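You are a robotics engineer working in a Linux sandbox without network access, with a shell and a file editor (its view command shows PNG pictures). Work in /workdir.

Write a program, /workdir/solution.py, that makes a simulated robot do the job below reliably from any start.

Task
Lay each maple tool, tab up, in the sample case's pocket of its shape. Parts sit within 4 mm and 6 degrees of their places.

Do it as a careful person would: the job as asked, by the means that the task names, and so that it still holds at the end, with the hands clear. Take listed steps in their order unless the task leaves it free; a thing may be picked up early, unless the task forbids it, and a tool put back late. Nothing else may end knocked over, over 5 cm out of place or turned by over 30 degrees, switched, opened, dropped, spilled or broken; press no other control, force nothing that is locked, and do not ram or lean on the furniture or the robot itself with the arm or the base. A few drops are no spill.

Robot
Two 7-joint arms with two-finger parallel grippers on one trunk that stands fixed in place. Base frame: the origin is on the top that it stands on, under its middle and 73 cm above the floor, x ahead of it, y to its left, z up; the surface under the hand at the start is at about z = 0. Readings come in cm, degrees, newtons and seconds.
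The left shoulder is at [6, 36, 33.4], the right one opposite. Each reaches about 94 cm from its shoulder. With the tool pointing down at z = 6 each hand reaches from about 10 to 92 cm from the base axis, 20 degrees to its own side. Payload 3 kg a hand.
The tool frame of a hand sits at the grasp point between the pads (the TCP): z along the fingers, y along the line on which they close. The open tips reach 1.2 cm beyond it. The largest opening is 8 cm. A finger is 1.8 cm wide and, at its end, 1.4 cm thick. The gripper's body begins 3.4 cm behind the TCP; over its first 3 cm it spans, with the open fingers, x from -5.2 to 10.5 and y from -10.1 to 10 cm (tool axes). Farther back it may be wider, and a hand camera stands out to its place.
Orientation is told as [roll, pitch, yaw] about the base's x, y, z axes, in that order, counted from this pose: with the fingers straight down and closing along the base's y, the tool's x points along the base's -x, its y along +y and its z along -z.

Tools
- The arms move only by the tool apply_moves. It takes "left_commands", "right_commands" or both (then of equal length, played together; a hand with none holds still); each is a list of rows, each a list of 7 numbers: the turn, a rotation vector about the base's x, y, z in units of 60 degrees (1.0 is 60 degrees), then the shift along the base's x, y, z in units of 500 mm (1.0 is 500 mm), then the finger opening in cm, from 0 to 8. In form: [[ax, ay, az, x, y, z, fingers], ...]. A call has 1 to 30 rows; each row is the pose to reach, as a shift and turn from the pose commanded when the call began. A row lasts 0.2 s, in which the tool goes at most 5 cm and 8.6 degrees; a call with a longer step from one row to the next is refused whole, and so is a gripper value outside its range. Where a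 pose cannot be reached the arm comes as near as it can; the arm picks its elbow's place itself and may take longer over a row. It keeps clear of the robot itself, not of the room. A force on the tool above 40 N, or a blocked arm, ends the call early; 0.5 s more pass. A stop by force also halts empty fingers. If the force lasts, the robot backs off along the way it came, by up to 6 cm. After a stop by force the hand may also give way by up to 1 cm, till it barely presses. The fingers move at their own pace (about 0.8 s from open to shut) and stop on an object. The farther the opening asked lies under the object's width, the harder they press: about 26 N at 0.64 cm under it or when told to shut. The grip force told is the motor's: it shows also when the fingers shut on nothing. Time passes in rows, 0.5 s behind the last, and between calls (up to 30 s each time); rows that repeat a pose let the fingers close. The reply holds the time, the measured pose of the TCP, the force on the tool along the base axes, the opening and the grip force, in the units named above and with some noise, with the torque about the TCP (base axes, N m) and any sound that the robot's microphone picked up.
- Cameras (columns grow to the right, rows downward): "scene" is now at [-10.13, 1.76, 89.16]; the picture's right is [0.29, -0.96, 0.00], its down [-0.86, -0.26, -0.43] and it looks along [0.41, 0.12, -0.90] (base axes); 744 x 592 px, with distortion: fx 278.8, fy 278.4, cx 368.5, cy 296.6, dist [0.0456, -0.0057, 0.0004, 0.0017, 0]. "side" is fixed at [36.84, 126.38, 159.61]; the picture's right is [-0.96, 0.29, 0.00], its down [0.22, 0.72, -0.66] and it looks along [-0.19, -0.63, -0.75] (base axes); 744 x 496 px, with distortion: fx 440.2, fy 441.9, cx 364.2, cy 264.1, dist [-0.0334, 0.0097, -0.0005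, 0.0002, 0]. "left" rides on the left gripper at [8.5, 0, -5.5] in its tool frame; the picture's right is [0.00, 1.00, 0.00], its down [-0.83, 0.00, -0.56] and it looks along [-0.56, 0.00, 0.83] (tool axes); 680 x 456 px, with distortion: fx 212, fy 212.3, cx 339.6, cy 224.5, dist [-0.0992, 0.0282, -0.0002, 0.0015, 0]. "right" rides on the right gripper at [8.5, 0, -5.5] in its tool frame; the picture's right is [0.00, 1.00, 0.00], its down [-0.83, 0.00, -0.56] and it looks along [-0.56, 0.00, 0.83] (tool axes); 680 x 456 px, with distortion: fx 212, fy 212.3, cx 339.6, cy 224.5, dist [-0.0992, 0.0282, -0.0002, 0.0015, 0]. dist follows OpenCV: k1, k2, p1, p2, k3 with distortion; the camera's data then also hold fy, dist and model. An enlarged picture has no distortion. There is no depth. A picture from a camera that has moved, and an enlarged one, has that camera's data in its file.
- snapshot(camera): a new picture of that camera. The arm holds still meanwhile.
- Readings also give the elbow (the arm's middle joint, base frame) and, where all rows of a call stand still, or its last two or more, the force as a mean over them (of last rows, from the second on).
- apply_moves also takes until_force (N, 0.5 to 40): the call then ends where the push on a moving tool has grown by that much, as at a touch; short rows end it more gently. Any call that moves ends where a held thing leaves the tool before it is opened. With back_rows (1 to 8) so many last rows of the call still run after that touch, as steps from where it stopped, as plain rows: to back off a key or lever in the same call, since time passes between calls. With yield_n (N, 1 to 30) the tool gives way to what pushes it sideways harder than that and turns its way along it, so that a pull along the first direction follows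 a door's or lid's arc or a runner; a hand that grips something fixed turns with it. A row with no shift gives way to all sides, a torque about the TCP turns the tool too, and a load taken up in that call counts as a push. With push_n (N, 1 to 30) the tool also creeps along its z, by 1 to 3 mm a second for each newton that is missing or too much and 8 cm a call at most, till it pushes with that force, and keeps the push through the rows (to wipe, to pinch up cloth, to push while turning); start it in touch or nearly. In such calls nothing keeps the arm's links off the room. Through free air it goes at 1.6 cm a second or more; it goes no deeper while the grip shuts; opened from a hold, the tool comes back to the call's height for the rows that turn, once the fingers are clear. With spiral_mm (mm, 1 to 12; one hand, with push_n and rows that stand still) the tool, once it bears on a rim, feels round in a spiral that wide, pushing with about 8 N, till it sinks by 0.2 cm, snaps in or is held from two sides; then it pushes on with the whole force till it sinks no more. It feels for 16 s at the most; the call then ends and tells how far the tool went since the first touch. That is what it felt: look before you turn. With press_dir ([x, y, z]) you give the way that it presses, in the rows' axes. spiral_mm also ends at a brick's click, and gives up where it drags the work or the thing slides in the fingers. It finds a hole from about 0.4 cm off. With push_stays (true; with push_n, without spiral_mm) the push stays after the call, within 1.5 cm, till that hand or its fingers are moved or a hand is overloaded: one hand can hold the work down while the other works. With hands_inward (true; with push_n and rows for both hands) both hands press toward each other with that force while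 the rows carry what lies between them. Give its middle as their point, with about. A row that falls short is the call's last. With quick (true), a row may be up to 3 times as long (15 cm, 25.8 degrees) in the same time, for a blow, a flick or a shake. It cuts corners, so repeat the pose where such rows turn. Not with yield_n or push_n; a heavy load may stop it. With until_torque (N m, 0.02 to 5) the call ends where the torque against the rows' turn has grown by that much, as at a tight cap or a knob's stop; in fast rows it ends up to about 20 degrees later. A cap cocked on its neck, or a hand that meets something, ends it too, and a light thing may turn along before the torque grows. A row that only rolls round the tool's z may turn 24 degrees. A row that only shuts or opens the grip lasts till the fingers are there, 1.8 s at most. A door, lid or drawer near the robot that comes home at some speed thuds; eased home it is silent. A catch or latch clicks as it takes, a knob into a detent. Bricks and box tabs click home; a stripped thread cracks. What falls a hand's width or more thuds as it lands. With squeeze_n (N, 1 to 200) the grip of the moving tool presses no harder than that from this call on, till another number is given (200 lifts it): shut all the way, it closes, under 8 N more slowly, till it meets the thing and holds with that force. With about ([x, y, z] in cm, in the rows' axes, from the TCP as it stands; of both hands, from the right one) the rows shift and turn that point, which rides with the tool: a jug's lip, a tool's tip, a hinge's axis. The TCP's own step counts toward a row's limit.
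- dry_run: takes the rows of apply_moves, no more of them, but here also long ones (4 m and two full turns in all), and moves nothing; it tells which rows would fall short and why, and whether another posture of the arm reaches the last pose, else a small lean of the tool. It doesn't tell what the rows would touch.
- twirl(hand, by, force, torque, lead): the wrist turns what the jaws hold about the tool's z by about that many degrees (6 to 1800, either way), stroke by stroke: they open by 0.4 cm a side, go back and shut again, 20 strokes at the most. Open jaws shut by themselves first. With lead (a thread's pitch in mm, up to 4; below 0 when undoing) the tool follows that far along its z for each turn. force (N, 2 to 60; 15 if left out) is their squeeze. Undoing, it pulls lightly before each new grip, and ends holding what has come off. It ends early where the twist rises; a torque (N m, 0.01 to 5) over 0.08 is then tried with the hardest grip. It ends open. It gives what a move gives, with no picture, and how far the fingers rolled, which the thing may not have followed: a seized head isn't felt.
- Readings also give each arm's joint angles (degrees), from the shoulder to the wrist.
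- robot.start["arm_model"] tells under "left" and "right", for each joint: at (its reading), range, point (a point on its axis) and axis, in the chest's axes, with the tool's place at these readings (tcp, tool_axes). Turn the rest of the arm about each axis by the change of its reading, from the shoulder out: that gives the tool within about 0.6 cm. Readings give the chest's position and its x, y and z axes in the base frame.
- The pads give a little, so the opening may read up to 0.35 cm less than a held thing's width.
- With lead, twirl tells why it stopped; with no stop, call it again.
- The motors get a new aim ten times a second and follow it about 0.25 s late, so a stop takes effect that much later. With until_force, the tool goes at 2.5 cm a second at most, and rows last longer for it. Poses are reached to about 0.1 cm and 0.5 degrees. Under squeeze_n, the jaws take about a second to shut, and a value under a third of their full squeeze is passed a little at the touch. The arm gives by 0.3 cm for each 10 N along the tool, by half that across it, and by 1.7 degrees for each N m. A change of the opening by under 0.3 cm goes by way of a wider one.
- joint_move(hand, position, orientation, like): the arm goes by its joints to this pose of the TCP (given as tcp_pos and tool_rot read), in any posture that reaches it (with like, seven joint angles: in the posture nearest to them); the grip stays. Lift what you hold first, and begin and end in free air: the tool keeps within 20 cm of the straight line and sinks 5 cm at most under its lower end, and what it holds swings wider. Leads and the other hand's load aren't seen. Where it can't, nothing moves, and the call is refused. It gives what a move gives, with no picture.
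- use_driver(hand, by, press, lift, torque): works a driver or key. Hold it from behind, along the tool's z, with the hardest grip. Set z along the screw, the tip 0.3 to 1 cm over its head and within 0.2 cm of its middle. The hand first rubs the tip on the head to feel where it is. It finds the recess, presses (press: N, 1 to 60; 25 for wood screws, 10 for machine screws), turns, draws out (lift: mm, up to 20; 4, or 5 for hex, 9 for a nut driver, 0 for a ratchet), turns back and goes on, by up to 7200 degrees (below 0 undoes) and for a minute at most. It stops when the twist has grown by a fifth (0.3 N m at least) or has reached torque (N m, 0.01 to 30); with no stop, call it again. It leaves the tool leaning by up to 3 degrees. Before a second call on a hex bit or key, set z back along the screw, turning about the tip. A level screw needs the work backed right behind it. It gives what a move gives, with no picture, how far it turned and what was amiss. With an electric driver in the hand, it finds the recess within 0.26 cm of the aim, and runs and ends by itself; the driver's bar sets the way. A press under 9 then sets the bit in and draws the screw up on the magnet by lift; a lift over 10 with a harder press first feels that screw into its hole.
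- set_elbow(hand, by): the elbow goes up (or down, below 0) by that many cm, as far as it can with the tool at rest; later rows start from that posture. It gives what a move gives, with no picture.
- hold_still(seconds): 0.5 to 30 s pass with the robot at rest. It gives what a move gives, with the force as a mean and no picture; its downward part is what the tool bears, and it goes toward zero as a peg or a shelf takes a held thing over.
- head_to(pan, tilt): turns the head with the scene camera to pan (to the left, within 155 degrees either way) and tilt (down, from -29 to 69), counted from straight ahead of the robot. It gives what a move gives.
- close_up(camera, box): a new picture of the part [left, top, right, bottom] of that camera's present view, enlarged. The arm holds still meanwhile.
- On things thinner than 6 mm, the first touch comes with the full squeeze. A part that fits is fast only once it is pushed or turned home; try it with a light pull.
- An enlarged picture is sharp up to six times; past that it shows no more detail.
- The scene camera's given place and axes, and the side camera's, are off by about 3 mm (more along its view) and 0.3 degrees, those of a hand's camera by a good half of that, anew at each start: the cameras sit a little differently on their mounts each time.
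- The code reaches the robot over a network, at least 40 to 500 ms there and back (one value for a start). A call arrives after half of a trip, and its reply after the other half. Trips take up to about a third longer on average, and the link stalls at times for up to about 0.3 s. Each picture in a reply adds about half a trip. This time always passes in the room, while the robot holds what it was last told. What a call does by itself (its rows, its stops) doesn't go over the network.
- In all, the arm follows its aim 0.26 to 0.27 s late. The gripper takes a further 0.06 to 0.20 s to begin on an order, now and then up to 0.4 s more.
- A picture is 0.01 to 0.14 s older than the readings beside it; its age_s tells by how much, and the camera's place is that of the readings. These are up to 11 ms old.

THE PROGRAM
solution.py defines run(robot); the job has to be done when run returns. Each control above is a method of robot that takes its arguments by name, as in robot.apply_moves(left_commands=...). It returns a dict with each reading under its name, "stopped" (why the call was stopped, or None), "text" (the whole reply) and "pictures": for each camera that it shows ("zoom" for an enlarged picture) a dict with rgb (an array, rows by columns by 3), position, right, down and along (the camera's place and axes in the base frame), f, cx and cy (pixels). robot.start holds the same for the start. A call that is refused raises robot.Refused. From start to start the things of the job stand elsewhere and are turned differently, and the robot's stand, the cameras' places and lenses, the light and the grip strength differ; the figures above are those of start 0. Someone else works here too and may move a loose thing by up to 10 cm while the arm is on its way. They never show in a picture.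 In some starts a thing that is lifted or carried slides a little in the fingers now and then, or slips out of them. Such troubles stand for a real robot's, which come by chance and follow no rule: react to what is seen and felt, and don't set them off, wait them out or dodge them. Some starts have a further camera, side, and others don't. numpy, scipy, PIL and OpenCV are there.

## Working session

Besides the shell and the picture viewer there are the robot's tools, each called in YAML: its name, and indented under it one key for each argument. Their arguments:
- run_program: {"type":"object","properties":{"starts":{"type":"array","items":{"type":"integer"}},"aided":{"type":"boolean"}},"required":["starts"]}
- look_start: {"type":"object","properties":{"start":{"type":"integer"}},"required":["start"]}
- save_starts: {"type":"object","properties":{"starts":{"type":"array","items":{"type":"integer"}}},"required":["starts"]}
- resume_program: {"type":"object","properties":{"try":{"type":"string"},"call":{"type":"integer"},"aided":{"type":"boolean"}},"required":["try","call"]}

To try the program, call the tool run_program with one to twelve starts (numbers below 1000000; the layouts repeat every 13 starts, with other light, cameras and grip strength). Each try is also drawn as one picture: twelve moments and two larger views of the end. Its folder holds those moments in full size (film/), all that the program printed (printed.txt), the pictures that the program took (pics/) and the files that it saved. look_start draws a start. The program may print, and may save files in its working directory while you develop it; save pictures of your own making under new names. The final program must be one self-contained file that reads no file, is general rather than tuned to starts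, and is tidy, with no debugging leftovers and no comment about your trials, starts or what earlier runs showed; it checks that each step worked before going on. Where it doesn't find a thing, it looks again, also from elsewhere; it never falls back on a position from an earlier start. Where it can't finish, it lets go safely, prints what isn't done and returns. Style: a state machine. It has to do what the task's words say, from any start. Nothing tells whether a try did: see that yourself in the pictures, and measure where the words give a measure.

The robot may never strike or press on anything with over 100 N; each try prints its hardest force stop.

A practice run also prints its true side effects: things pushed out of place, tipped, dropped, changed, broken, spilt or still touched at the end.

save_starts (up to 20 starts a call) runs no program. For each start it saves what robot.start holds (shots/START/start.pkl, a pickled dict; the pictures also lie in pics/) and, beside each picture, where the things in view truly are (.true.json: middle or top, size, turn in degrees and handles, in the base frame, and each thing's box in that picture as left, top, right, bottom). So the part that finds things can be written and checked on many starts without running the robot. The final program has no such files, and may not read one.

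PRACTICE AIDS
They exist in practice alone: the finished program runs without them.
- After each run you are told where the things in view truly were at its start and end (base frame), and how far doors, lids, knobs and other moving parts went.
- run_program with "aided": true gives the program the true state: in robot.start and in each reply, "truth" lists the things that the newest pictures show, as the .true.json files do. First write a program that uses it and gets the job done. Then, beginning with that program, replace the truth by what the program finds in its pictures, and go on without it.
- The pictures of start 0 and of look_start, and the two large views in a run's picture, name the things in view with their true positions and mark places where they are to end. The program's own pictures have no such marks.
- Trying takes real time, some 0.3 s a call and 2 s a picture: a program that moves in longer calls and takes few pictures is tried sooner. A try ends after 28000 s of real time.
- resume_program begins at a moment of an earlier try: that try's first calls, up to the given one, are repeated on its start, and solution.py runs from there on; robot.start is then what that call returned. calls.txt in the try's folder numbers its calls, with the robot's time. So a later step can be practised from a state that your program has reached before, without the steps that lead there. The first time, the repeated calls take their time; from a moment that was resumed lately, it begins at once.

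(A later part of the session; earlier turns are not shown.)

```bash
cd /workdir; cat src/20_arm.py src/30_vision.py
```

```text
# ---------------------------------------------------------------- the arms

JOINT_LOW = np.array([-164.0, -99, -164, 6, -164, -33, -209])
JOINT_HIGH = np.array([164.0, 99, 164, 174, 164, 179, 119])
JOINT_SIGN = np.array([1.0, 1, 1, -1, 1, -1, 1])
JOINT_ZERO = np.array([0.0, 0, 0, 0, 0, 180, 45])
POSTURE_SEEDS = [(0, -20), (0, 30), (-30, 30), (30, 30), (-40, -20), (40, -20), (-75, 30), (75, 30)]
LINKS = [turn(x=twist) @ shift(length, 0, rise) for length, rise, twist in
         [(0, 33.3, 0), (0, 0, -90), (0, 31.6, 90), (8.25, 0, 90), (-8.25, 38.4, -90), (0, 0, 90), (8.8, 0, 90)]]
FLANGE_TO_TCP = shift(z=20.7) @ turn(z=135)
CAMERA_MOUNT = shift(8.5, 0, -5.5) @ turn(y=-34.2) @ turn(z=90)

# Spheres that cover the robot: x, y, z and radius in the frame of each link, of the hand and of the base.
LINK_SPHERES = [
    [(0, 0, 4, 6.5), (0, 0, 10, 6.3)],
    [(0, -7.5, 0, 6), (0, -3, 0, 6), (0, -3, -6, 6), (0, 0, -12, 6), (0, 0, -17, 6)],
    [(0, 0, 3, 6), (0, 0, 7.5, 6), (0, -6, 3, 6), (0, -12, 0, 6), (0, -17, 0, 6)],
    [(0, 0, -10, 6), (2, 1, -5, 5.5), (8, 6, 0, 5.5), (8, 2, 0, 5.5)],
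    [(-8, 9.5, 0, 6), (-6, 5, 1, 5.8), (0, 0, 2, 5.5), (0, 0, 6, 5.5)],
    [(0, 0, -23, 6), (0, 4, -18, 5), (0, 7.5, -14, 3.6), (0, 8.5, -10, 3.5), (0, 9, -6, 3.7), (0, 7.5, 0, 5.5),
     (0, 5, 0, 5.5)],
    [(0, 0, 0, 5), (5, 0, 0, 5), (8.5, -1, 0, 5), (8.5, 3.5, 0, 5.2)],
    [(0, 0, 7, 4.9)]]
HAND_SPHERES = (
    [(0, y, z, 2.15) for y in np.linspace(-8.1, 8.1, 9) for z in (-5.4, -8.8)]
    + [(0, y, -7.1, 2.1) for y in (-8.1, 8.1)]
    + [(0, y, -7.0, r) for y, r in ((-5, 2.7), (-2, 3.2), (2, 3.2), (5, 2.7))]
    + [(0, y, -12.3, 2.5) for y in (-8, -5, 5, 8)]
    + [(-3.9, y, z, 1.6) for y in (-0.7, 0.7) for z in (-5.4, -7.0)])
CAMERA_SPHERES = [(4, 0, -8.5, 1.2), (6.2, 0, -7.6, 1.2), (9.1, 0, -6.4, 2.3)]
FINGER_SPHERES = [(-0.3, 0.7, 0.55, 0.72), (0.3, 0.7, 0.55, 0.72), (0, 0.9, -0.3, 0.9), (0, 1.4, -1.4, 1.0),
                  (0, 1.7, -2.6, 1.15)]
STAND_SPHERES = np.array(
    [(0, 0, 2.5, 5), (-15, 0, 90, 9)] + [(-1 - 0.2 * rise, 0, 10 + rise, 3.0) for rise in range(0, 74, 4)]
    + [(x, side * 36 + y, z, r) for side in (-1, 1)
       for x, y, z, r in ((-1, 0, 5, 8), (2, 5, 1, 4.6), (2, -5, 1, 4.6), (-5, 3, 2, 4.8), (-5, -3, 2, 4.8))])
MAST_BRACKET = Box(np.eye(4), [-8, -2.8, 4], [7.2, 2.8, 10.6])


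def hand_spheres(opening, margin=0.5, camera=True):
    """Spheres that cover the hand, in its tool frame, with a margin round all but the fingers.

    An array of openings gives a stack of such sets."""
    body = np.array(HAND_SPHERES + (CAMERA_SPHERES if camera else [])) + [0, 0, 0, margin]
    shut = np.vstack([body, FINGER_SPHERES, np.multiply(FINGER_SPHERES, [1, -1, 1, 1])])
    sides = np.r_[np.zeros(len(body)), np.repeat([1, -1], len(FINGER_SPHERES))]
    return shut + np.multiply.outer(opening, np.outer(sides, [0, 0.5, 0, 0]))


HAND_COUNT = len(hand_spheres(0))


def placed_spheres(pose, spheres):
    return np.c_[place(pose, spheres[:, :3]), spheres[:, 3]]


def radii_of(spheres):
    return np.atleast_2d(spheres[..., 3])[0]


class Arm:
    """Kinematics of one arm; joint angles come as rows of seven. The left arm mirrors the right one."""

    def __init__(self, hand):
        self.hand = hand
        self.mirror = -1.0 if hand == "left" else 1.0
        self.base = np.diag([1, self.mirror, 1, 1]) @ shift(6, -36, 0.1)
        self.sphere_link = np.array([link for link, group in enumerate(LINK_SPHERES) for _ in group])
        self.link_spheres = np.array([sphere for group in LINK_SPHERES for sphere in group], float)

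    def frames(self, joints):
        """Frames of the base, the seven links and the tool, for each row of joint angles."""
        angles = np.radians(np.atleast_2d(joints) * JOINT_SIGN + JOINT_ZERO)
        spins = np.tile(np.eye(4), angles.shape + (1, 1))
        spins[..., 0, 0] = spins[..., 1, 1] = np.cos(angles)
        spins[..., 1, 0] = np.sin(angles)
        spins[..., 0, 1] = -np.sin(angles)
        frames = np.empty((len(angles), 9, 4, 4))
        frames[:, 0] = self.base
        for i, link in enumerate(LINKS):
            frames[:, i + 1] = frames[:, i] @ link @ spins[:, i]
        frames[:, 8] = frames[:, 7] @ FLANGE_TO_TCP
        frames[:, 8, :3, 1] *= self.mirror
        return frames

    def tcp(self, joints):
        return self.frames(joints)[0, 8]

    def spheres(self, joints, carried):
        """Centres and radii of the links' spheres, followed by the spheres carried in the tool frame."""
        frames = self.frames(joints)
        own = frames[:, self.sphere_link]
        links = (own[..., :3, :3] @ self.link_spheres[:, :3, None])[..., 0] + own[..., :3, 3]
        centres = np.concatenate([links, place(frames[:, 8], carried[..., :3])], 1)
        return centres, np.r_[self.link_spheres[:, 3], radii_of(carried)]

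    def cover(self, joints, carried):
        """The spheres that cover the arm in one posture."""
        centres, radii = self.spheres(joints, carried)
        return np.c_[centres[0], radii]

    def solve(self, joints, goals, rounds, spare=0.0):
        """Least-motion inverse kinematics, as the robot does it. Gives the joints and which goals were met."""
        joints = np.array(joints, float)
        goals = np.broadcast_to(goals, (len(joints), 4, 4))
        free, met = np.ones_like(joints), np.zeros(len(joints), bool)
        for _ in range(rounds):
            rows = np.flatnonzero(~met)
            if not len(rows):
                break
            frames = self.frames(joints[rows])
            tool = frames[:, 8]
            error = np.c_[(goals[rows, :3, 3] - tool[:, :3, 3]) / 30,
                          rotation_vectors(goals[rows, :3, :3] @ tool[:, :3, :3].transpose(0, 2, 1))]
            met[rows] = np.linalg.norm(error, axis=1) < 1e-3
            axes = frames[:, 1:8, :3, 2] * (JOINT_SIGN * self.mirror)[:, None]
            levers = np.cross(axes, tool[:, None, :3, 3] - frames[:, 1:8, :3, 3]) / 30
            columns = np.concatenate([levers, axes], 2) * free[rows, :, None]
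            normal = columns.transpose(0, 2, 1) @ columns + 1e-3 * np.eye(6)
            step = np.degrees(columns @ np.linalg.solve(normal, error[..., None]))[..., 0]
            wanted = joints[rows] + step * np.minimum(1, 20 / (np.abs(step).max(1, keepdims=True) + 1e-9))
            joints[rows] = np.clip(wanted, JOINT_LOW + spare, JOINT_HIGH - spare)
            free[rows] = wanted == joints[rows]
        return joints, met

    def postures(self, goals, rng=None):
        """Different sets of joint angles that put the tool at the goals, and the index of each one's goal.

        With `rng`, contorted ones are among them."""
        seeds, owners = [], []
        for index, local in enumerate(inverse(self.base) @ goals):
            bearing = np.degrees(np.arctan2(local[1, 3], local[0, 3]))
            roll = (bearing - heading(local) + 180 + 225) % 360 - 225
            for (swing, bend), wrap in itertools.product(POSTURE_SEEDS, (0, -360, 360)):
                if -260 < roll + wrap < 170:
                    seeds.append([bearing - swing, bend, swing, 130, 0, 60, roll + wrap])
                    owners.append(index)
        seeds, owners = np.reshape(seeds, (-1, 7)), np.array(owners, int)
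        if rng:
            seeds = seeds + rng.normal(size=seeds.shape) * [20, 40, 40, 20, 60, 30, 60]
        seeds = np.clip(seeds, JOINT_LOW + 8, JOINT_HIGH - 8)
        joints, met = self.solve(seeds, goals[owners], 30, spare=4.0)
        return joints[met], owners[met]

    def follow(self, joints, poses):
        """Joint angles along a tool path for each first posture, and which of these paths can be followed."""
        trail, good = [np.atleast_2d(joints)], True
        for pose in poses:
            reached, met = self.solve(trail[-1], pose, 6)
            inside = np.minimum(reached - JOINT_LOW, JOINT_HIGH - reached).min(1) > 1.5
            good = good & met & inside & (np.abs(reached - trail[-1]).max(1) < 15)
            trail.append(reached)
        return np.stack(trail, 1), good


ARMS = {hand: Arm(hand) for hand in HANDS}
PARKED = np.array([-80.0, -15, 0, 125, 0, 70, 0])


def other(hand):
    return HANDS[1 - HANDS.index(hand)]


def least_gaps(centres, radii, others, horizon=6.0):
    """For each row of spheres, the least distance between their surfaces and those of the others."""
    low, high = centres.min((0, 1), initial=np.inf), centres.max((0, 1), initial=-np.inf)
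    beyond = np.maximum(np.maximum(low - others[:, :3], others[:, :3] - high), 0)
    others = others[np.linalg.norm(beyond, axis=1) < others[:, 3] + radii.max() + horizon]
    squares = (centres ** 2).sum(-1)[..., None] - 2 * centres @ others[:, :3].T + (others[:, :3] ** 2).sum(-1)
    return (np.sqrt(np.maximum(squares, 0)) - radii[:, None] - others[:, 3]).min((1, 2), initial=horizon)


class Space:
    """The free space of one arm among boxes and the rest of the robot."""

    LINK_MARGIN = 1.0
    STAND_MARGIN = 0.7
    ARM_MARGIN = 4.0  # the robot keeps its arms this far from each other and from themselves
    HORIZON = 5.0

    def __init__(self, hand, boxes, other_joints=PARKED):
        self.arm, self.boxes = ARMS[hand], [*boxes, MAST_BRACKET]
        self.fellow = ARMS[other(hand)].cover(other_joints, hand_spheres(8)) + [0, 0, 0, 1.2]
        self.column = placed_spheres(self.arm.base, np.array(LINK_SPHERES[0]))

    def room_clearance(self, centres, radii):
        """For each row of spheres, the least distance to the table and the boxes."""
        nearest = np.minimum(centres[..., 2] - radii, self.HORIZON)
        low, high = (centres - radii[:, None]).min(1), (centres + radii[:, None]).max(1)
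        for box in self.boxes:
            middle, reach = box.pose[:3, 3], box.extent + self.HORIZON
            rows = ((low < middle + reach) & (high > middle - reach)).all(1)
            if rows.any():
                near = rows[:, None] & (centres[..., 2] - radii < middle[2] + reach[2])
                nearest[near] = np.minimum(nearest[near], box.distance(centres[near]) - radii[near.nonzero()[1]])
        return nearest.min(1)

    def robot_clearance(self, centres, radii, margins):
        """For each row of spheres, the least distance to the stand, the other arm and this arm's own column."""
        arms = least_gaps(centres, radii + margins, np.vstack([self.fellow, self.column]))
        return np.minimum(arms, least_gaps(centres, radii + self.STAND_MARGIN, STAND_SPHERES))

    def hand_clearance(self, poses, hand):
        """Clearance of the hand alone at these poses."""
        centres, radii = place(poses, hand[..., :3]), radii_of(hand)
        return np.minimum(self.room_clearance(centres, radii), self.robot_clearance(centres, radii, self.ARM_MARGIN))

    def clearance(self, joints, carried):
        """Clearance of the whole arm for each row of joint angles. `carried` covers the hand, then any load."""
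        centres, radii = self.arm.spheres(joints, carried)
        link = np.r_[self.arm.sphere_link, 8 + (np.arange(carried.shape[-2]) >= HAND_COUNT)]
        margins = np.where(link < 9, self.ARM_MARGIN, self.STAND_MARGIN)
        moving, lower, outer, inner = link >= 2, link >= 3, link >= 5, (link == 1) | (link == 2)
        room = self.room_clearance(centres[:, moving], (radii + self.LINK_MARGIN * (link < 7))[moving])
        robot = self.robot_clearance(centres[:, lower], radii[lower], margins[lower])
        a, b = centres[:, outer], centres[:, inner]
        squares = (a ** 2).sum(-1)[:, :, None] - 2 * a @ b.transpose(0, 2, 1) + (b ** 2).sum(-1)[:, None]
        own = (np.sqrt(np.maximum(squares, 0)) - (radii + margins)[outer][:, None] - radii[inner]).min((1, 2))
        return np.minimum(room, np.minimum(robot, own))

    def room_along(self, joints, poses, carried):
        """The arm's clearance at each pose of a tool path that begins in this posture; below zero if out of reach."""
        trails, good = self.arm.follow(joints, poses)
        return self.clearance(trails[0, 1:], carried) if good[0] else np.full(len(poses), -self.HORIZON)

    def route(self, start, goal, carried, rng, margin=2.5, effort=400):
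        """Postures joined by free straight lines in joint space, or None."""
        ends = np.array([start, goal])
        end_margins = np.minimum(self.clearance(ends, carried) - 0.3, margin)

        def free_share(a, b):
            line = np.linspace(a, b, int(np.abs(b - a).max() / 2.5) + 2)
            away = np.abs(line[:, None] - ends).max(-1)
            needed = np.minimum((end_margins + 0.06 * np.maximum(away - 4, 0)).min(1), margin)
            blocked = self.clearance(line, carried) < needed
            return (blocked.argmax() - 1) / (len(line) - 1) if blocked.any() else 1.0

        def grow(tree, aim):
            nodes, parents = tree
            index = int(np.linalg.norm((np.array(nodes) - aim) * ROUTE_WEIGHTS, axis=1).argmin())
            share = free_share(nodes[index], aim)
            if share > 0:
                nodes.append(nodes[index] + (aim - nodes[index]) * (1 if share == 1 else 0.8 * share))
                parents.append(index)
            return share

        def branch(tree):
            index, nodes = len(tree[0]) - 1, []
            while index is not None:
                nodes.append(tree[0][index])
                index = tree[1][index]
            return nodes

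        if free_share(*ends) == 1:
            return list(ends)
        trees = [([end], [None]) for end in ends]
        for attempt in range(effort):
            this, that = trees[attempt % 2], trees[1 - attempt % 2]
            middle = ends[0] + (ends[1] - ends[0]) * rng.random() if attempt % 4 < 2 else ends[attempt % 2]
            aim = middle + rng.normal(size=7) * min(12 + attempt / 4, 45)
            if grow(this, np.clip(aim, JOINT_LOW + 4, JOINT_HIGH - 4)) > 0 and grow(that, this[0][-1]) == 1:
                return shortened(branch(trees[0])[::-1] + branch(trees[1])[1:], free_share, rng)
        return None


ROUTE_WEIGHTS = np.array([1.0, 1.2, 0.8, 1.0, 0.5, 0.6, 0.3])


def shortened(path, free_share, rng):
    """The path with its detours cut and needless corners left out."""
    for _ in range(24):
        if len(path) > 2:
            i, j = sorted(rng.choice(len(path) - 1, 2, replace=False))
            a, b = (path[k] + (path[k + 1] - path[k]) * rng.random() for k in (i, j))
            if free_share(a, b) == 1:
                path = path[:i + 1] + [a, b] + path[j + 1:]
    kept, i = [path[0]], 0
    while i < len(path) - 1:
        i = next(j for j in range(len(path) - 1, i, -1) if j == i + 1 or free_share(path[i], path[j]) == 1)
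        kept.append(path[i])
    return kept


# ---------------------------------------------------------------- vision

class Camera:
    """A picture's geometry. `pose` has the axes right, down and along."""

    def __init__(self, picture, pose=None):
        if pose is None:
            pose = shift(*picture["position"])
< truncated lines 294-321 >
...ye + rays * (height - self.eye[2]) / np.minimum(rays[:, 2:], -1e-3)

    def frames(self, points, border=3):
        pixels = self.project(points)
        return ((pixels >= border) & (pixels < self.size - border)).all(-1)

    def scale(self, points):
        """Pixels to the cm at these points."""
        return self.focal[0] / np.linalg.norm(points - self.eye, axis=-1)


def hidden(eye, points, boxes, spheres=np.zeros((0, 4))):
    """Which points the boxes and spheres hide from the eye."""
    lengths, rays = np.linalg.norm(points - eye, axis=1), unit(points - eye)
    result = np.zeros(len(points), bool)
    for offset, radius in zip(spheres[:, :3] - eye, spheres[:, 3]):
        ahead = rays @ offset
        along = np.clip(ahead, 0, lengths)
        result |= offset @ offset - along * (2 * ahead - along) < radius ** 2
    for box in boxes:
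        result |= box.hides(eye, points)
    return result


class View(Camera):
    """A picture, with what stood in the way when it was taken. The camera sat at `mount` on its `carrier`."""

    def __init__(self, picture, carrier, mount, boxes=(), spheres=np.zeros((0, 4))):
        super().__init__(picture, carrier @ mount)
        self.carrier, self.mount, self.boxes, self.spheres = carrier, mount, boxes, spheres
        self.rgb = cv2.GaussianBlur(np.asarray(picture["rgb"], np.float32), (0, 0), 0.7)
        self.light = np.log(self.rgb.mean(2) + 10)
        red, blue = self.rgb[..., 0], self.rgb[..., 2] * self.grey_ratio()
        self.wood = np.clip(((red - blue) / (red + blue + 25) - 0.03) / 0.08, 0, 1)

    def grey_ratio(self):
        """Red over blue of the grey table and foam, which gives the colour cast."""
        pixels = np.mgrid[4:self.size[0]:12, 4:self.size[1]:12].reshape(2, -1).T
        colours = self.rgb[pixels[:, 1], pixels[:, 0]] + 1
        ratios = colours[:, 0] / colours[:, 2]
        ground = self.on_level(pixels, 0)
        grey = (colours.min(1) > 30) & (colours.max(1) < 235) & (ratios < 1.3)
        table = grey & (np.abs(ground[:, :2] - [32, 0]) < [42, 65]).all(1)
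        chosen = table if table.sum() > 50 else grey
        return float(np.median(ratios[chosen])) if chosen.any() else 1.0

    def among(self, boxes):
        """The same picture, with these boxes standing in it."""
        view = copy.copy(self)
        view.boxes = boxes
        return view

    def sees(self, points):
        return self.frames(points) & ~hidden(self.eye, points, self.boxes, self.spheres)

    def shows_other_wood(self, pixels):
        """At which pixels a known thing shows its brown."""
        brown = map_coordinates(self.wood, pixels.T[::-1], order=1, mode="nearest") > 0.5
        if brown.any():
            brown &= hidden(self.eye, self.on_level(pixels, 0), [box for box in self.boxes if box.brown])
        return brown

    def sample(self, image, points):
        pixels = self.project(points)
        return map_coordinates(image, [pixels[..., 1], pixels[..., 0]], order=1, mode="nearest")


def find_edges(image, pixels, normals, reach):
    """Along each normal, the offset of the strongest nearby fall in the image, and its height."""
    count = int(np.clip(2 * reach, 5, 24))
    spacing = max(reach / count, 0.5)
    steps = np.arange(-count - 3, count + 4) * spacing
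    lines = pixels[:, None] + normals[:, None] * steps[:, None]
    profile = map_coordinates(image, [lines[..., 1], lines[..., 0]], order=1, mode="nearest")
    fall = (profile[:, :-4] + profile[:, 1:-3] - profile[:, 3:-1] - profile[:, 4:]) / 2
    steps = steps[2:-2]
    best = (fall * (1 - 0.4 * (steps / steps[-1]) ** 2))[:, 1:-1].argmax(1) + 1
    before, at, after = (fall[np.arange(len(best)), best + k] for k in (-1, 0, 1))
    return steps[best] + spacing * np.clip((before - after) / (2 * (before - 2 * at + after) - 1e-6), -1, 1), at


def robust_step(jacobian, offsets, spread, prior, drift):
    """Least-squares step that discounts outliers; `prior` is each unknown's spread, `drift` its value so far."""
    step = np.zeros(len(prior))
    for _ in range(5):
        weights = 1 / (spread ** 2 + (offsets - jacobian @ step) ** 2)
        normal = jacobian.T @ (jacobian * weights[:, None]) + np.diag(prior ** -2.0)
        step = np.linalg.solve(normal, jacobian.T @ (weights * offsets) - drift / prior ** 2)
    return step


def twist(values):
    return shift(*values[:3]) @ turn(*values[3:])


def draw_shape(shape, to_pixels, size):
    """The shape's silhouette; `to_pixels` takes points of its frame to the pixels of a mask of this size."""
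    mask = np.zeros(size[::-1], np.uint8)
    corners = np.round(to_pixels(shape.corners) * 16).astype(np.int32)
    for loops in shape.faces:
        cv2.fillPoly(mask, [corners[loop] for loop in loops], 1, cv2.LINE_8, 4)
    for wall in corners[shape.walls]:
        cv2.fillConvexPoly(mask, wall, 1, cv2.LINE_8, 4)
    return mask


def silhouette(view, shape, pose):
    """Points of the shape on its silhouette, their outward normals in the picture, and which are in sight."""
    points = place(pose, shape.edge_points)
    pixels = view.project(points)
    along = unit(view.project(points + 0.05 * shape.edge_directions @ pose[:3, :3].T) - pixels)
    normals = along[:, ::-1] * [1, -1]
    low = pixels.min(0)
    zoom = min(25 / view.scale(pose[:3, 3]), 500 / (np.ptp(pixels, axis=0).max() + 1))
    size = (np.ptp(pixels, axis=0) * zoom).astype(int) + 16
    mask = draw_shape(shape, lambda p: np.clip((view.project(place(pose, p)) - low) * zoom + 8, -999, 999), size)

    def covered(offset):
        column, row = np.round((pixels - low) * zoom + 8 + normals * offset).astype(int).T
        return mask[row, column] > 0

    ahead, behind = covered(1.8) | covered(5), covered(-1.8) | covered(-5)
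    rim = ahead != behind
    normals = np.where(ahead[:, None], -normals, normals)
    return shape.edge_points[rim], normals[rim], view.sees(points[rim] + 0.15 * UP)


@dataclass
class Match:
    """A shape fitted to pictures: `seen` is the share of its silhouette in sight, `agreement` the share of that
    which lies on an edge of wood."""
    shape: object
    pose: np.ndarray
    agreement: float
    seen: float
    length: float

    @property
    def score(self):
        return self.length * (2 * self.agreement - 1)

    def good(self, seen, agreement=0.75):
        return self.agreement > agreement and self.seen > seen


YAWS = np.array([turn(z=yaw) for yaw in np.arange(0, 360, 7.5)])
WOOD_BLEED = 0.35  # pixels by which blur widens wood
LYING = np.array([3, 3, 1e-3, 1e-3, 1e-3, 20])
SLID = np.array([1.5, 0.1, 1.0, 1, 20, 2])
FREE = np.array([3, 3, 3, 20, 20, 20])
WIDE_REACHES = (1.2, 0.9, 0.7, 0.45, 0.3, 0.2, 0.15)


def fit_shape(views, shape, pose, spread=LYING, axes=np.eye(4), reaches=(0.7, 0.4, 0.25, 0.15)):
    """Move the pose until the shape's silhouette lies on the edges of wood in the views.

    `spread` tells how far the pose may be off along and about the given axes, set at the shape's tab."""
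    pivot = axes.copy()
    pivot[:3, 3] = place(pose, shape.tab)
    start, values = inverse(pivot) @ pose, np.zeros(6)
    for reach in reaches:
        jacobians, offsets, count, hits, total = [], [], 0, 0, 0
        for view in views:
            points, normals, seen = silhouette(view, shape, pose)
            points, normals, total = points[seen], normals[seen], total + len(seen)
            scale = view.scale(pivot[:3, 3])
            pixels = view.project(place(pose, points))
            offset, strength = find_edges(view.wood, pixels, normals, reach * scale)
            offset, found = offset - WOOD_BLEED, strength > 0.3
            agreeing = found & (np.abs(offset) < 1 + 0.08 * scale)
            telling = agreeing | ~view.shows_other_wood(pixels + 0.15 * scale * normals)
            count, hits, found = count + telling.sum(), hits + agreeing.sum(), found & (telling | (reach > 0.5))
            moved = [view.project(place(pivot @ twist(values + 0.01 * e) @ start, points)) for e in np.eye(6)]
            jacobians.append(((moved - pixels) * normals).sum(-1).T[found] / 0.01 / scale)
            offsets.append(offset[found] / scale)
        values += robust_step(np.vstack(jacobians), np.concatenate(offsets), reach / 3, spread / 4, values)
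        pose = pivot @ twist(values) @ start
    return Match(shape, pose, hits / max(count, 1), count / max(total, 1), count * EDGE_SPACING / len(views))


POCKET_RIMS = np.vstack([shape.pocket_rim() for shape in SHAPES])
LEAFLET_RIM = leaflet_rim()
ROUGH, FIXED = np.array([2, 2, 0.05, 1e-3, 1e-3, 5]), np.full(6, 1e-3)
MOUNT_SPREAD = np.array([0.3, 0.3, 0.4, 0.3, 0.3, 0.3])
CASE_AGREEMENT = 0.55


def fit_rim(views, rim, pose, spread=ROUGH, mount_spread=FIXED, reaches=(0.7, 0.45, 0.3, 0.2)):
    """Move a thing, and the one camera of the views on its mount, until the light falls off across its rim.

    Each row of `rim` is a point and the rim's direction there, with the dark side to its left.
    Gives the thing's pose, the camera's mount and the share of the rim in sight that agrees."""
    values, mount = np.zeros(12), views[0].mount

    def project(view, guess, points):
        shifted = view.pose @ inverse(view.carrier @ mount @ twist(guess[6:]))
        return view.project(place(shifted @ pose @ twist(guess[:6]), points))

    for reach in reaches:
        jacobians, offsets, count, hits = [], [], 0, 0
        for view in views:
            placed = place(pose @ twist(values[:6]), rim[:, :3])
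            seen = view.sees(placed + 0.1 * UP)
            points, directions = rim[seen, :3], rim[seen, 3:]
            pixels = project(view, values, points)
            darkward = unit(project(view, values, points + 0.05 * directions) - pixels)[:, ::-1] * [1, -1]
            scale = np.median(view.scale(placed[seen])) if seen.any() else 1.0
            offset, strength = find_edges(view.light, pixels, darkward, reach * scale)
            found = strength > 0.08
            count += len(found)
            hits += np.sum(found & (np.abs(offset) < 0.7 + 0.06 * scale))
            moved = [project(view, values + 0.01 * e, points) for e in np.eye(12)]
            jacobians.append(((moved - pixels) * darkward).sum(-1).T[found] / 0.01 / scale)
            offsets.append(offset[found] / scale)
        prior = np.r_[spread, mount_spread] / 4
        values += robust_step(np.vstack(jacobians), np.concatenate(offsets), reach / 3, prior, values)
    return pose @ twist(values[:6]), mount @ twist(values[6:]), hits / max(count, 100)


def level_grid(middle, half, step):
    """A level square of points whose columns run along x and whose rows run along y."""
    rows, columns = np.mgrid[-half:half + 1, -half:half + 1]
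    return middle + np.dstack([columns, rows, 0 * rows]) * step


def spot_case(view, filled):
    """The pose at which the case's pattern matches the picture best; `filled` are the shapes that lie in it."""
    def detail(image):
        return cv2.GaussianBlur(image, (0, 0), 0.8) - cv2.GaussianBlur(image, (0, 0), 4)

    step, half = 0.4, 56
    grid = level_grid(np.array([35, 0, FOAM_TOP + 0.3]), 170, step)
    picture = detail(view.sample(view.light, grid))
    corners = np.array([(1, 1), (-1, 1), (-1, -1), (1, -1)])
    areas = [(corners * CASE_HALF, 1.5), (corners * (CASE_HALF - CASE_RIM), 0)] + [
        (shape.outline + shape.seats[0][:2, 3], 0.6 if shape in filled else -0.6) for shape in SHAPES]
    found = []
    for yaw in range(0, 360, 3):
        pattern = np.zeros((2 * half + 1,) * 2, np.float32)
        for outline, shade in areas:
            pixels = outline @ turn(z=yaw)[:2, :2].T / step + half
            cv2.fillPoly(pattern, [np.round(pixels * 16).astype(np.int32)], shade, cv2.LINE_8, 4)
        _, score, _, (column, row) = cv2.minMaxLoc(cv2.matchTemplate(picture, detail(pattern), cv2.TM_CCOEFF_NORMED))
        found.append((score, yaw, *grid[row + half, column + half, :2]))
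    _, yaw, x, y = max(found)
    return shift(x, y) @ turn(z=yaw)


def spot_leaflet(view, case):
    """The pose on the table at which the leaflet's board stands out best from its surroundings."""
    points, directions = np.hsplit(LEAFLET_RIM[::8], 2)
    outward = np.cross(LEAFLET_BOARD[:3, :3] @ [0, -1, 0], directions)
    spots = place(case, np.mgrid[-66:66:1.5, -10:36:1.5, 0:1].reshape(3, -1).T)
    found = []
    for yaw in heading(case) + np.arange(-40, 41, 5):
        inside, outside = (view.sample(view.light, spots[:, None] + place(turn(z=yaw), points + side * outward))
                           for side in (-0.7, 1.5))
        scores = np.clip(inside - outside, -0.6, 0.6).mean(1)
        found.append((scores.max(), yaw, *spots[scores.argmax(), :2]))
    _, yaw, x, y = max(found)
    return shift(x, y) @ turn(z=yaw)


def wood_patches(view, ground):
    """Patches of wood that none of the view's boxes accounts for, as the points of the ground that they cover."""
    rows, columns = np.nonzero(view.wood > 0.6)
    if not len(rows):
        return []
    points = ground(view, np.c_[columns, rows])
    kept = np.isfinite(points[:, 2])
    kept[kept] = view.sees(points[kept] + 0.2 * UP)
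    mask = np.zeros(view.wood.shape, np.uint8)
    mask[rows[kept], columns[kept]] = 1
    labels = cv2.connectedComponents(mask)[1][rows, columns]
    areas = np.bincount(labels[kept], view.scale(points[kept]) ** -2, 1)
    return [points[labels == label] for label in np.argsort(-areas) if areas[label] > 1.5]


def likely_poses(view, patch, shapes, count, rests=lambda shape: [np.eye(4)]):
    """The shapes and poses whose silhouettes cover a patch of wood best."""
    step, half = 0.25, 44
    middle = np.r_[(patch[:, :2].min(0) + patch[:, :2].max(0)) / 2, np.median(patch[:, 2])]
    grid = level_grid(middle, half + 28, step)
    seen = view.sees(grid.reshape(-1, 3) + 0.2 * UP).reshape(grid.shape[:2])
    near = cKDTree(patch[:, :2]).query(grid[..., :2])[0] < 0.8
    evidence = np.float32(np.minimum(2 * view.sample(view.wood, grid) - 1, near) * seen)

    def to_pixels(points):
        rays = points + middle - view.eye
        flat = view.eye + rays * (middle[2] - view.eye[2]) / np.minimum(rays[:, 2:], -0.1)
        return np.clip((flat - middle)[:, :2] / step + half, -999, 999)

    found = []
    for shape in shapes:
        for rest in rests(shape):
            poses, scores = [], []
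            for pose in YAWS @ rest:
                mask = draw_shape(shape, lambda points: to_pixels(place(pose, points)), (2 * half + 1,) * 2)
                _, score, _, (column, row) = cv2.minMaxLoc(cv2.matchTemplate(evidence, np.float32(mask), cv2.TM_CCORR))
                poses.append(shift(*grid[row + half, column + half]) @ pose)
                scores.append(score)
            peaks = (scores >= np.roll(scores, 1)) & (scores > np.roll(scores, -1))
            found += [(scores[index], shape, poses[index]) for index in np.flatnonzero(peaks)]
    return [entry[1:] for entry in sorted(found, key=lambda entry: -entry[0])[:count]]
```

```bash
cd /workdir; sed -n 1,42p src/30_vision.py; cat src/40_robot.py src/45_look.py src/55_scene.py src/58_observer.py
```

```text
# ---------------------------------------------------------------- vision

class Camera:
    """A picture's geometry. `pose` has the axes right, down and along."""

    def __init__(self, picture, pose=None):
        if pose is None:
            pose = shift(*picture["position"])
            axes = np.transpose([picture["right"], picture["down"], picture["along"]])
            pose[:3, :3] = Rotation.from_matrix(axes).as_matrix()
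        self.pose = pose
        self.size = np.array(picture["rgb"].shape[1::-1])
        self.focal = np.array([picture["f"], picture.get("fy", picture["f"])], float)
        self.centre = np.array([picture["cx"], picture["cy"]], float)
        self.distortion = np.array(picture.get("dist", np.zeros(5)), float)

    @property
    def eye(self):
        return self.pose[:3, 3]

    def project(self, points):
        local = (points - self.eye) @ self.pose[:3, :3]
        x, y = np.moveaxis(local[..., :2] / np.maximum(local[..., 2:], 0.01), -1, 0)
        k1, k2, p1, p2, k3 = self.distortion
        square = np.minimum(x * x + y * y, 5.0)
        gain = 1 + square * (k1 + square * (k2 + square * k3))
        bent = [x * gain + 2 * p1 * x * y + p2 * (square + 2 * x * x),
                y * gain + p1 * (square + 2 * y * y) + 2 * p2 * x * y]
        return np.clip(np.stack(bent, -1) * self.focal + self.centre, -3e4, 3e4)

    def on_level(self, pixels, height):
        """Where the rays through these pixels meet a level plane."""
        flat = ((np.asarray(pixels, float) - self.centre) / self.focal).reshape(-1, 1, 2)
        flat = cv2.undistortPoints(flat, np.eye(3), self.distortion)[:, 0]
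        rays = np.c_[flat, np.ones(len(flat))] @ self.pose[:3, :3].T
        return self.eye + rays * (height - self.eye[2]) / np.minimum(rays[:, 2:], -1e-3)

    def frames(self, points, border=3):
        pixels = self.project(points)
        return ((pixels >= border) & (pixels < self.size - border)).all(-1)


# ---------------------------------------------------------------- driving the robot

class Setback(Exception):
    """A step did not work."""


def rows_between(start, poses, stride):
    """The poses, with more of them in between so that no row is longer than the stride allows."""
    rows = []
    for a, b in zip([start] + list(poses), poses):
        distance, angle = apart(a, b)
        rows += between(a, b, int(max(distance / stride, angle / (2.4 * stride))) + 1)
    return rows


class Robot:
    """The robot's controls in terms of poses, and its latest readings."""

    def __init__(self, link):
        self.link, self.reading = link, dict(link.start)
        self.jaws = {hand: 8.0 for hand in HANDS}
        self.mounts = {hand: inverse(self.tcp(hand)) @ Camera(link.start["pictures"][hand]).pose for hand in HANDS}
        self.mounts["scene"] = np.eye(4)
        self.rng = np.random.default_rng(0)

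    def call(self, control, **arguments):
        try:
            reply = getattr(self.link, control)(**arguments)
        except self.link.Refused as refusal:
            raise Setback(f"{control} was refused: {refusal}") from refusal
        self.reading.update(reply)
        return reply

    def joints(self, hand):
        return np.array(self.reading[f"{hand}_joint angles"], float)

    def tcp(self, hand):
        pose = shift(*self.reading[f"{hand}_tcp_pos"])
        pose[:3, :3] = Rotation.from_euler("xyz", self.reading[f"{hand}_tool_rot"], degrees=True).as_matrix()
        return pose @ FINGERS_DOWN

    def width(self, hand):
        return self.reading[f"{hand}_gripper_width"]

    def force(self, hand):
        return np.array(self.reading[f"{hand}_force"], float)

    def space(self, hand, boxes):
        return Space(hand, boxes, self.joints(other(hand)))

    def rows(self, hand, poses):
        """The command for these poses. Its turns run on without a jump past half a revolution."""
        rows, spin = [], np.zeros(3)
        for pose in poses:
            step, short = difference(self.tcp(hand), pose)
            spin = min(short, short - 360 * unit(short), key=lambda way: np.linalg.norm(way - spin))
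            rows.append(np.r_[spin / 60, step / 50, self.jaws[hand]].tolist())
        return {f"{hand}_commands": rows}

    def glide(self, hand, poses, stride=3.0, **guards):
        """Move the hand through the poses. Gives the reason if it was stopped."""
        rows = rows_between(self.tcp(hand), poses, stride)
        for part in np.array_split(rows, len(rows) // 31 + 1):
            stopped = self.call("apply_moves", **self.rows(hand, part), **guards)["stopped"]
            if stopped:
                return stopped
        return None

    def move(self, hand, poses, stride=3.0, **guards):
        """Move the hand through poses that should be free."""
        stopped = self.glide(hand, poses, stride, **guards)
        if stopped:
            raise Setback(f"the {hand} hand was stopped: {stopped}")
        distance, angle = apart(self.tcp(hand), poses[-1])
        if distance > 0.5 or angle > 3:
            raise Setback(f"the {hand} hand fell short by {distance:.1f} cm and {angle:.0f} degrees")

    def rehearse(self, hand, poses):
        """Make sure that the robot itself finds these poses in reach."""
        verdict = self.call("dry_run", **self.rows(hand, poses))["text"]
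        if "fall short" in verdict:
            raise Setback(verdict)

    def settle(self, hand, pose, point):
        """Bring the hand to a pose nearby, so that what it holds at `point` is within a hair of its place."""
        for share in (1, 0.8, 0.6, 0.6):
            step, spin = difference(self.tcp(hand) @ shift(*point), pose @ shift(*point))
            if np.linalg.norm(step[:2]) < 0.05 and abs(step[2]) < 0.2 and np.abs(spin).max() < 0.5:
                break
            step, spin = difference(self.tcp(hand), pose)
            self.move(hand, [nudged(self.tcp(hand), share * step, share * spin)], stride=1.5)

    def set_jaws(self, hand, opening):
        self.jaws[hand] = float(np.clip(opening, 0, 8))
        self.call("apply_moves", **self.rows(hand, [self.tcp(hand)] * 2))

    def travel(self, hand, goal, boxes, carried):
        """Take the arm to a posture along a free route."""
        arm = ARMS[hand]
        for _ in range(4):
            route = self.space(hand, boxes).route(self.joints(hand), goal, carried, self.rng)
            if route is not None and self.follow_route(hand, route):
                return
        raise Setback(f"the {hand} arm found no way to {arm.tcp(goal)[:3, 3].round()}")

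    def follow_route(self, hand, route):
        """Go through the postures. Tells whether the arm kept to them."""
        arm = ARMS[hand]
        for a, b in zip(route, route[1:]):
            for joints in np.linspace(a, b, int(np.abs((b - a) * ROUTE_WEIGHTS).max() / 50) + 2)[1:]:
                pose = arm.tcp(joints)
                angles = Rotation.from_matrix((pose @ FINGERS_DOWN)[:3, :3]).as_euler("xyz", degrees=True)
                try:
                    reply = self.call("joint_move", hand=hand, position=pose[:3, 3].tolist(),
                                      orientation=angles.tolist(), like=joints.tolist())
                except Setback:
                    return False
                if reply["stopped"]:
                    raise Setback(f"the {hand} arm was stopped: {reply['stopped']}")
                frames = arm.frames([joints, self.joints(hand)])
                if np.linalg.norm(frames[0, :, :3, 3] - frames[1, :, :3, 3], axis=1).max() > 4:
                    return False
        return True

    def in_the_way(self, camera):
        """Spheres over those parts of the robot that can block this camera."""
        parts = [STAND_SPHERES[STAND_SPHERES[:, 2] < 80]]
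        for hand in HANDS:
            spheres = hand_spheres(self.width(hand), margin=0.1, camera=hand != camera)
            parts += [ARMS[hand].cover(self.joints(hand), spheres[:0]), placed_spheres(self.tcp(hand), spheres)]
        return np.vstack(parts)

    def view(self, camera, picture, boxes):
        carrier = self.tcp(camera) if camera in HANDS else Camera(picture).pose
        return View(picture, carrier, self.mounts[camera], boxes, self.in_the_way(camera))

    def snapshot(self, camera, boxes):
        return self.view(camera, self.call("snapshot", camera=camera)["pictures"][camera], boxes)

    def close_up(self, camera, lens, points, boxes):
        """An enlarged picture round these points; `lens` is the camera as it stands."""
        pixels = lens.project(points)
        middle = (pixels.min(0) + pixels.max(0)) / 2
        half = lens.size * np.clip((np.ptp(pixels, axis=0) / lens.size).max() / 2, 1 / 12, 1 / 2)
        middle = np.clip(middle, half, lens.size - half)
        reply = self.call("close_up", camera=camera, box=np.r_[middle - half, middle + half].astype(int).tolist())
        return self.view(camera, reply["pictures"]["zoom"], boxes)

    def lens(self, hand, tcp=None):
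        """The hand's camera, with the hand as it stands or at this pose."""
        tcp = self.tcp(hand) if tcp is None else tcp
        return Camera(self.link.start["pictures"][hand], tcp @ self.mounts[hand])


# ---------------------------------------------------------------- choosing where to look from

def viewpoints(robot, space, targets, distances, slants, count=150):
    """Free postures, drawn at random, in which the hand's camera looks at one of the target points."""
    hand, rng = space.arm.hand, robot.rng
    spheres = hand_spheres(robot.jaws[hand])
    cameras = np.array([shift(*targets[rng.integers(len(targets))]) @ turn(z=rng.uniform(0, 360))
                        @ turn(y=rng.uniform(*slants)) @ shift(z=rng.uniform(*distances))
                        @ turn(x=180) @ turn(z=rng.uniform(0, 360)) @ turn(x=-20) for _ in range(count)])
    poses = cameras @ inverse(robot.mounts[hand])
    poses = poses[(space.hand_clearance(poses, spheres) > 2.5) & (poses[:, 2, 3] > 7)]
    joints, owners = space.arm.postures(poses)
    effort = np.linalg.norm((joints - robot.joints(hand)) * ROUTE_WEIGHTS, axis=1) / 60 + strain(joints)
    order = np.argsort(effort)
    order = order[space.clearance(joints[order], spheres) > 2] if len(order) else order
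    order = order[np.sort(np.unique(owners[order], return_index=True)[1])]
    return joints[order], effort[order]


def in_sight_from(robot, hand, joints, points, boxes):
    """Which points the hand's camera would see in this posture."""
    lens = robot.lens(hand, ARMS[hand].tcp(joints))
    spheres = ARMS[hand].cover(joints, hand_spheres(robot.jaws[hand], camera=False))
    seen = lens.frames(points, border=30)
    seen[seen] = ~hidden(lens.eye, points[seen], boxes, spheres)
    return seen


# ---------------------------------------------------------------- what is known of the table

class Scene:
    """The case, the leaflet, the tools that have been found, and the places that are worth a look."""

    def __init__(self):
        self.case = self.leaflet = None
        self.tools, self.seated, self.puzzles = {}, set(), []
        (left, front), (right, back) = TABLE_LOW + 1, TABLE_HIGH
        self.cells = np.mgrid[left:right:2, front:back:2, 0:1].reshape(3, -1).T
        self.cells[(np.abs(self.cells[:, :2]) < CASE_HALF).all(1), 2] = FOAM_TOP
        self.curiosity = np.ones(len(self.cells))

    @property
    def missing(self):
        return [shape for shape in SHAPES if shape not in self.tools]

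    def put_case(self, case):
        for shape in self.seated:
            self.tools[shape] = case @ inverse(self.case) @ self.tools[shape]
        self.case = case

    def seats(self, shape):
        return [self.case @ seat for seat in shape.seats]

    def furniture(self):
        wall = Box(self.case, [-300, TABLE_HIGH[1], 0], [300, TABLE_HIGH[1] + 30, 200])
        return case_boxes(self.case) + [wall] + (leaflet_boxes(self.leaflet) if self.leaflet is not None else [])

    def boxes(self, without=None, margin=0.1):
        return self.furniture() + [box for shape, pose in self.tools.items() if shape is not without
                                   for box in shape.boxes(pose, margin)]

    def litter(self, ceiling):
        """Boxes over the table and the foam, where a tool may lie unknown, but no higher than the ceiling."""
        return [Box(self.case, [*TABLE_LOW, -5], [*TABLE_HIGH, min(TAB_TOP, ceiling)]),
                Box(self.case, [*-CASE_HALF, -5], [*CASE_HALF, min(FOAM_TOP + TAB_TOP + 1.5, ceiling)])]

    def over_case(self, points):
        return (np.abs(place(inverse(self.case), points)[..., :2]) < CASE_HALF - CASE_RIM).all(-1)

    def ground(self, view, pixels):
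        """Where the rays through these pixels meet the foam or the table; not a number if they miss both."""
        foam, table = view.on_level(pixels, FOAM_TOP), view.on_level(pixels, 0)
        local = place(inverse(self.case), table)[:, :2]
        table[((local < TABLE_LOW - 3) | (local > TABLE_HIGH + 3)).any(1)] = np.nan
        return np.where(self.over_case(foam)[:, None], foam, table)

    def spots(self):
        return place(self.case, self.cells) + 0.5 * UP

    def note(self, shape, pose, seated=False):
        self.tools[shape] = pose
        (self.seated.add if seated else self.seated.discard)(shape)
        if not self.missing:
            self.curiosity[:], self.puzzles = 0, []

    def lose(self, shape, point):
        """Forget where a tool is; it is likely to be near this point."""
        self.tools.pop(shape, None)
        self.seated.discard(shape)
        distances = np.linalg.norm((self.spots() - point)[:, :2], axis=1)
        self.curiosity = np.maximum(self.curiosity, (distances < 18) + 2 * (distances < 9))


# ---------------------------------------------------------------- looking for things

def block(middle, half):
    """The corners of a block."""
    return middle + np.array(list(itertools.product((-1, 1), repeat=3))) * half


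class Observer:
    """Looks with the cameras and keeps the scene up to date."""

    def __init__(self, robot, scene):
        self.robot, self.scene = robot, scene

    def case_close_up(self, lens, case, boxes=()):
        return self.robot.close_up("scene", lens, place(case, block(FOAM_TOP * UP, (20, 15, 0))), boxes)

    def tool_close_up(self, hand, shape, pose):
        points = place(pose, shape.corners)
        frame = block((points.min(0) + points.max(0)) / 2, np.ptp(points, axis=0) / 2 + 0.4)
        return self.robot.close_up(hand, self.robot.lens(hand), frame, self.scene.boxes(without=shape))

    def spot_close_up(self, camera, lens, point):
        return self.robot.close_up(camera, lens, block(point + 1.5 * UP, (9, 9, 1.5)), self.scene.boxes(margin=0.4))

    def locate_case(self, view):
        """Look for the case in a view from the head. Tells whether it was found."""
        guess = spot_case(view, self.scene.seated)
        case, _, agreement = fit_rim([self.case_close_up(view, guess)], POCKET_RIMS, guess)
        if agreement > CASE_AGREEMENT:
            self.scene.put_case(case)
        return agreement > CASE_AGREEMENT

    def locate_leaflet(self, view):
        guess = spot_leaflet(view, self.scene.case)
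        frame = place(guess @ LEAFLET_BOARD, block(15 * UP, (25, 0, 19)))
        close = self.robot.close_up("scene", view, frame, case_boxes(self.scene.case))
        pose, _, agreement = fit_rim([close], LEAFLET_RIM, guess, ROUGH * [3, 3, 0.1, 1, 1, 3],
                                     reaches=(2.5, 1.5, 0.8, 0.4))
        if agreement > 0.3:
            self.scene.leaflet = pose

    def confirm_seated(self, views, shape):
        """Note the tool as seated if the views show it down in its pocket. Tells whether they do."""
        seat = self.scene.seats(shape)[0]
        match = fit_shape([view.among(self.scene.boxes(without=shape)) for view in views], shape.sunk(), seat)
        distance, angle = apart(match.pose, seat)
        seated = match.good(seen=0.25) and distance < 0.28 and angle < 4
        if seated:
            self.scene.note(shape, seat, seated=True)
        return seated

    def patch_near(self, view, point):
        return next((patch for patch in wood_patches(view, self.scene.ground)
                     if np.linalg.norm(patch - point, axis=1).min() < 3), None)

    def identify(self, views, patch):
        """Note the tool that a patch of wood in the last view belongs to. Tells whether it could be made out.

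        One view will do for a tool that lies flat on the table; any other pose takes more."""
        scene, middle = self.scene, patch.mean(0)
        if scene.over_case(middle) and any(self.confirm_seated(views, shape) for shape in scene.missing
                                           if np.linalg.norm(scene.seats(shape)[0][:3, 3] - middle) < 8):
            return True
        if len(views) > 1:
            guesses = likely_poses(views[-1], patch, scene.missing, count=12)
            matches = [fit_shape(views, shape, pose, FREE, reaches=WIDE_REACHES) for shape, pose in guesses]
        else:
            guesses = [] if scene.over_case(middle) else likely_poses(views[0], patch, SHAPES, count=6)
            matches = [fit_shape(views, shape, pose) for shape, pose in guesses]
        best = max(matches, key=lambda match: match.score, default=None)
        if best is None or not best.good(seen=0.55):
            return False
        flat = slant(best.pose) < 4 and abs(best.pose[2, 3]) < 0.35
        scene.note(best.shape, shift(*best.pose[:2, 3]) @ turn(z=heading(best.pose)) if flat else best.pose)
        return True

    def look(self, camera):
        """Find the tools in this camera's sight that are not accounted for."""
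        scene, tried = self.scene, []
        view = self.robot.snapshot(camera, [])
        while len(tried) < 3 * len(SHAPES):
            view = view.among(scene.boxes(margin=0.7))
            points = [patch.mean(0) for patch in wood_patches(view, scene.ground) if view.scale(patch[0]) > 2]
            points = [point for point in points if all(np.linalg.norm(point - old) > 1.5 for old in tried)]
            if not points:
                break
            tried.append(points[0])
            close = self.spot_close_up(camera, view, points[0])
            patch = self.patch_near(close, points[0])
            if patch is not None and not self.identify([close], patch) and scene.missing:
                scene.puzzles = [old for old in scene.puzzles if np.linalg.norm(old - points[0]) > 5] + points[:1]
        spots = scene.spots()
        scene.curiosity[view.sees(spots) & (view.scale(spots) > 2)] = 0

    def viewpoint(self, hands, points, weights, distances, slants, earlier=()):
        """The hand and posture that show most of the weighted points, unlike the earlier views; or None."""
        robot, boxes, options = self.robot, self.scene.boxes(), []
        targets = points[robot.rng.choice(len(points), 100, p=weights / weights.sum())]
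        for hand in hands:
            for joints, effort in zip(*viewpoints(robot, Space(hand, boxes), targets, distances, slants)):
                camera = robot.lens(hand, ARMS[hand].tcp(joints)).pose
                novelty = min([2, *(np.hypot(*np.divide(apart(camera, view.pose), (12, 60))) for view in earlier)])
                worth = weights[in_sight_from(robot, hand, joints, points, boxes)].sum() * novelty
                options.append((worth / (8 + effort), hand, joints))
        worth, hand, joints = max(options, key=lambda option: option[0], default=(0, None, None))
        return (hand, joints) if worth > 0 else None
```

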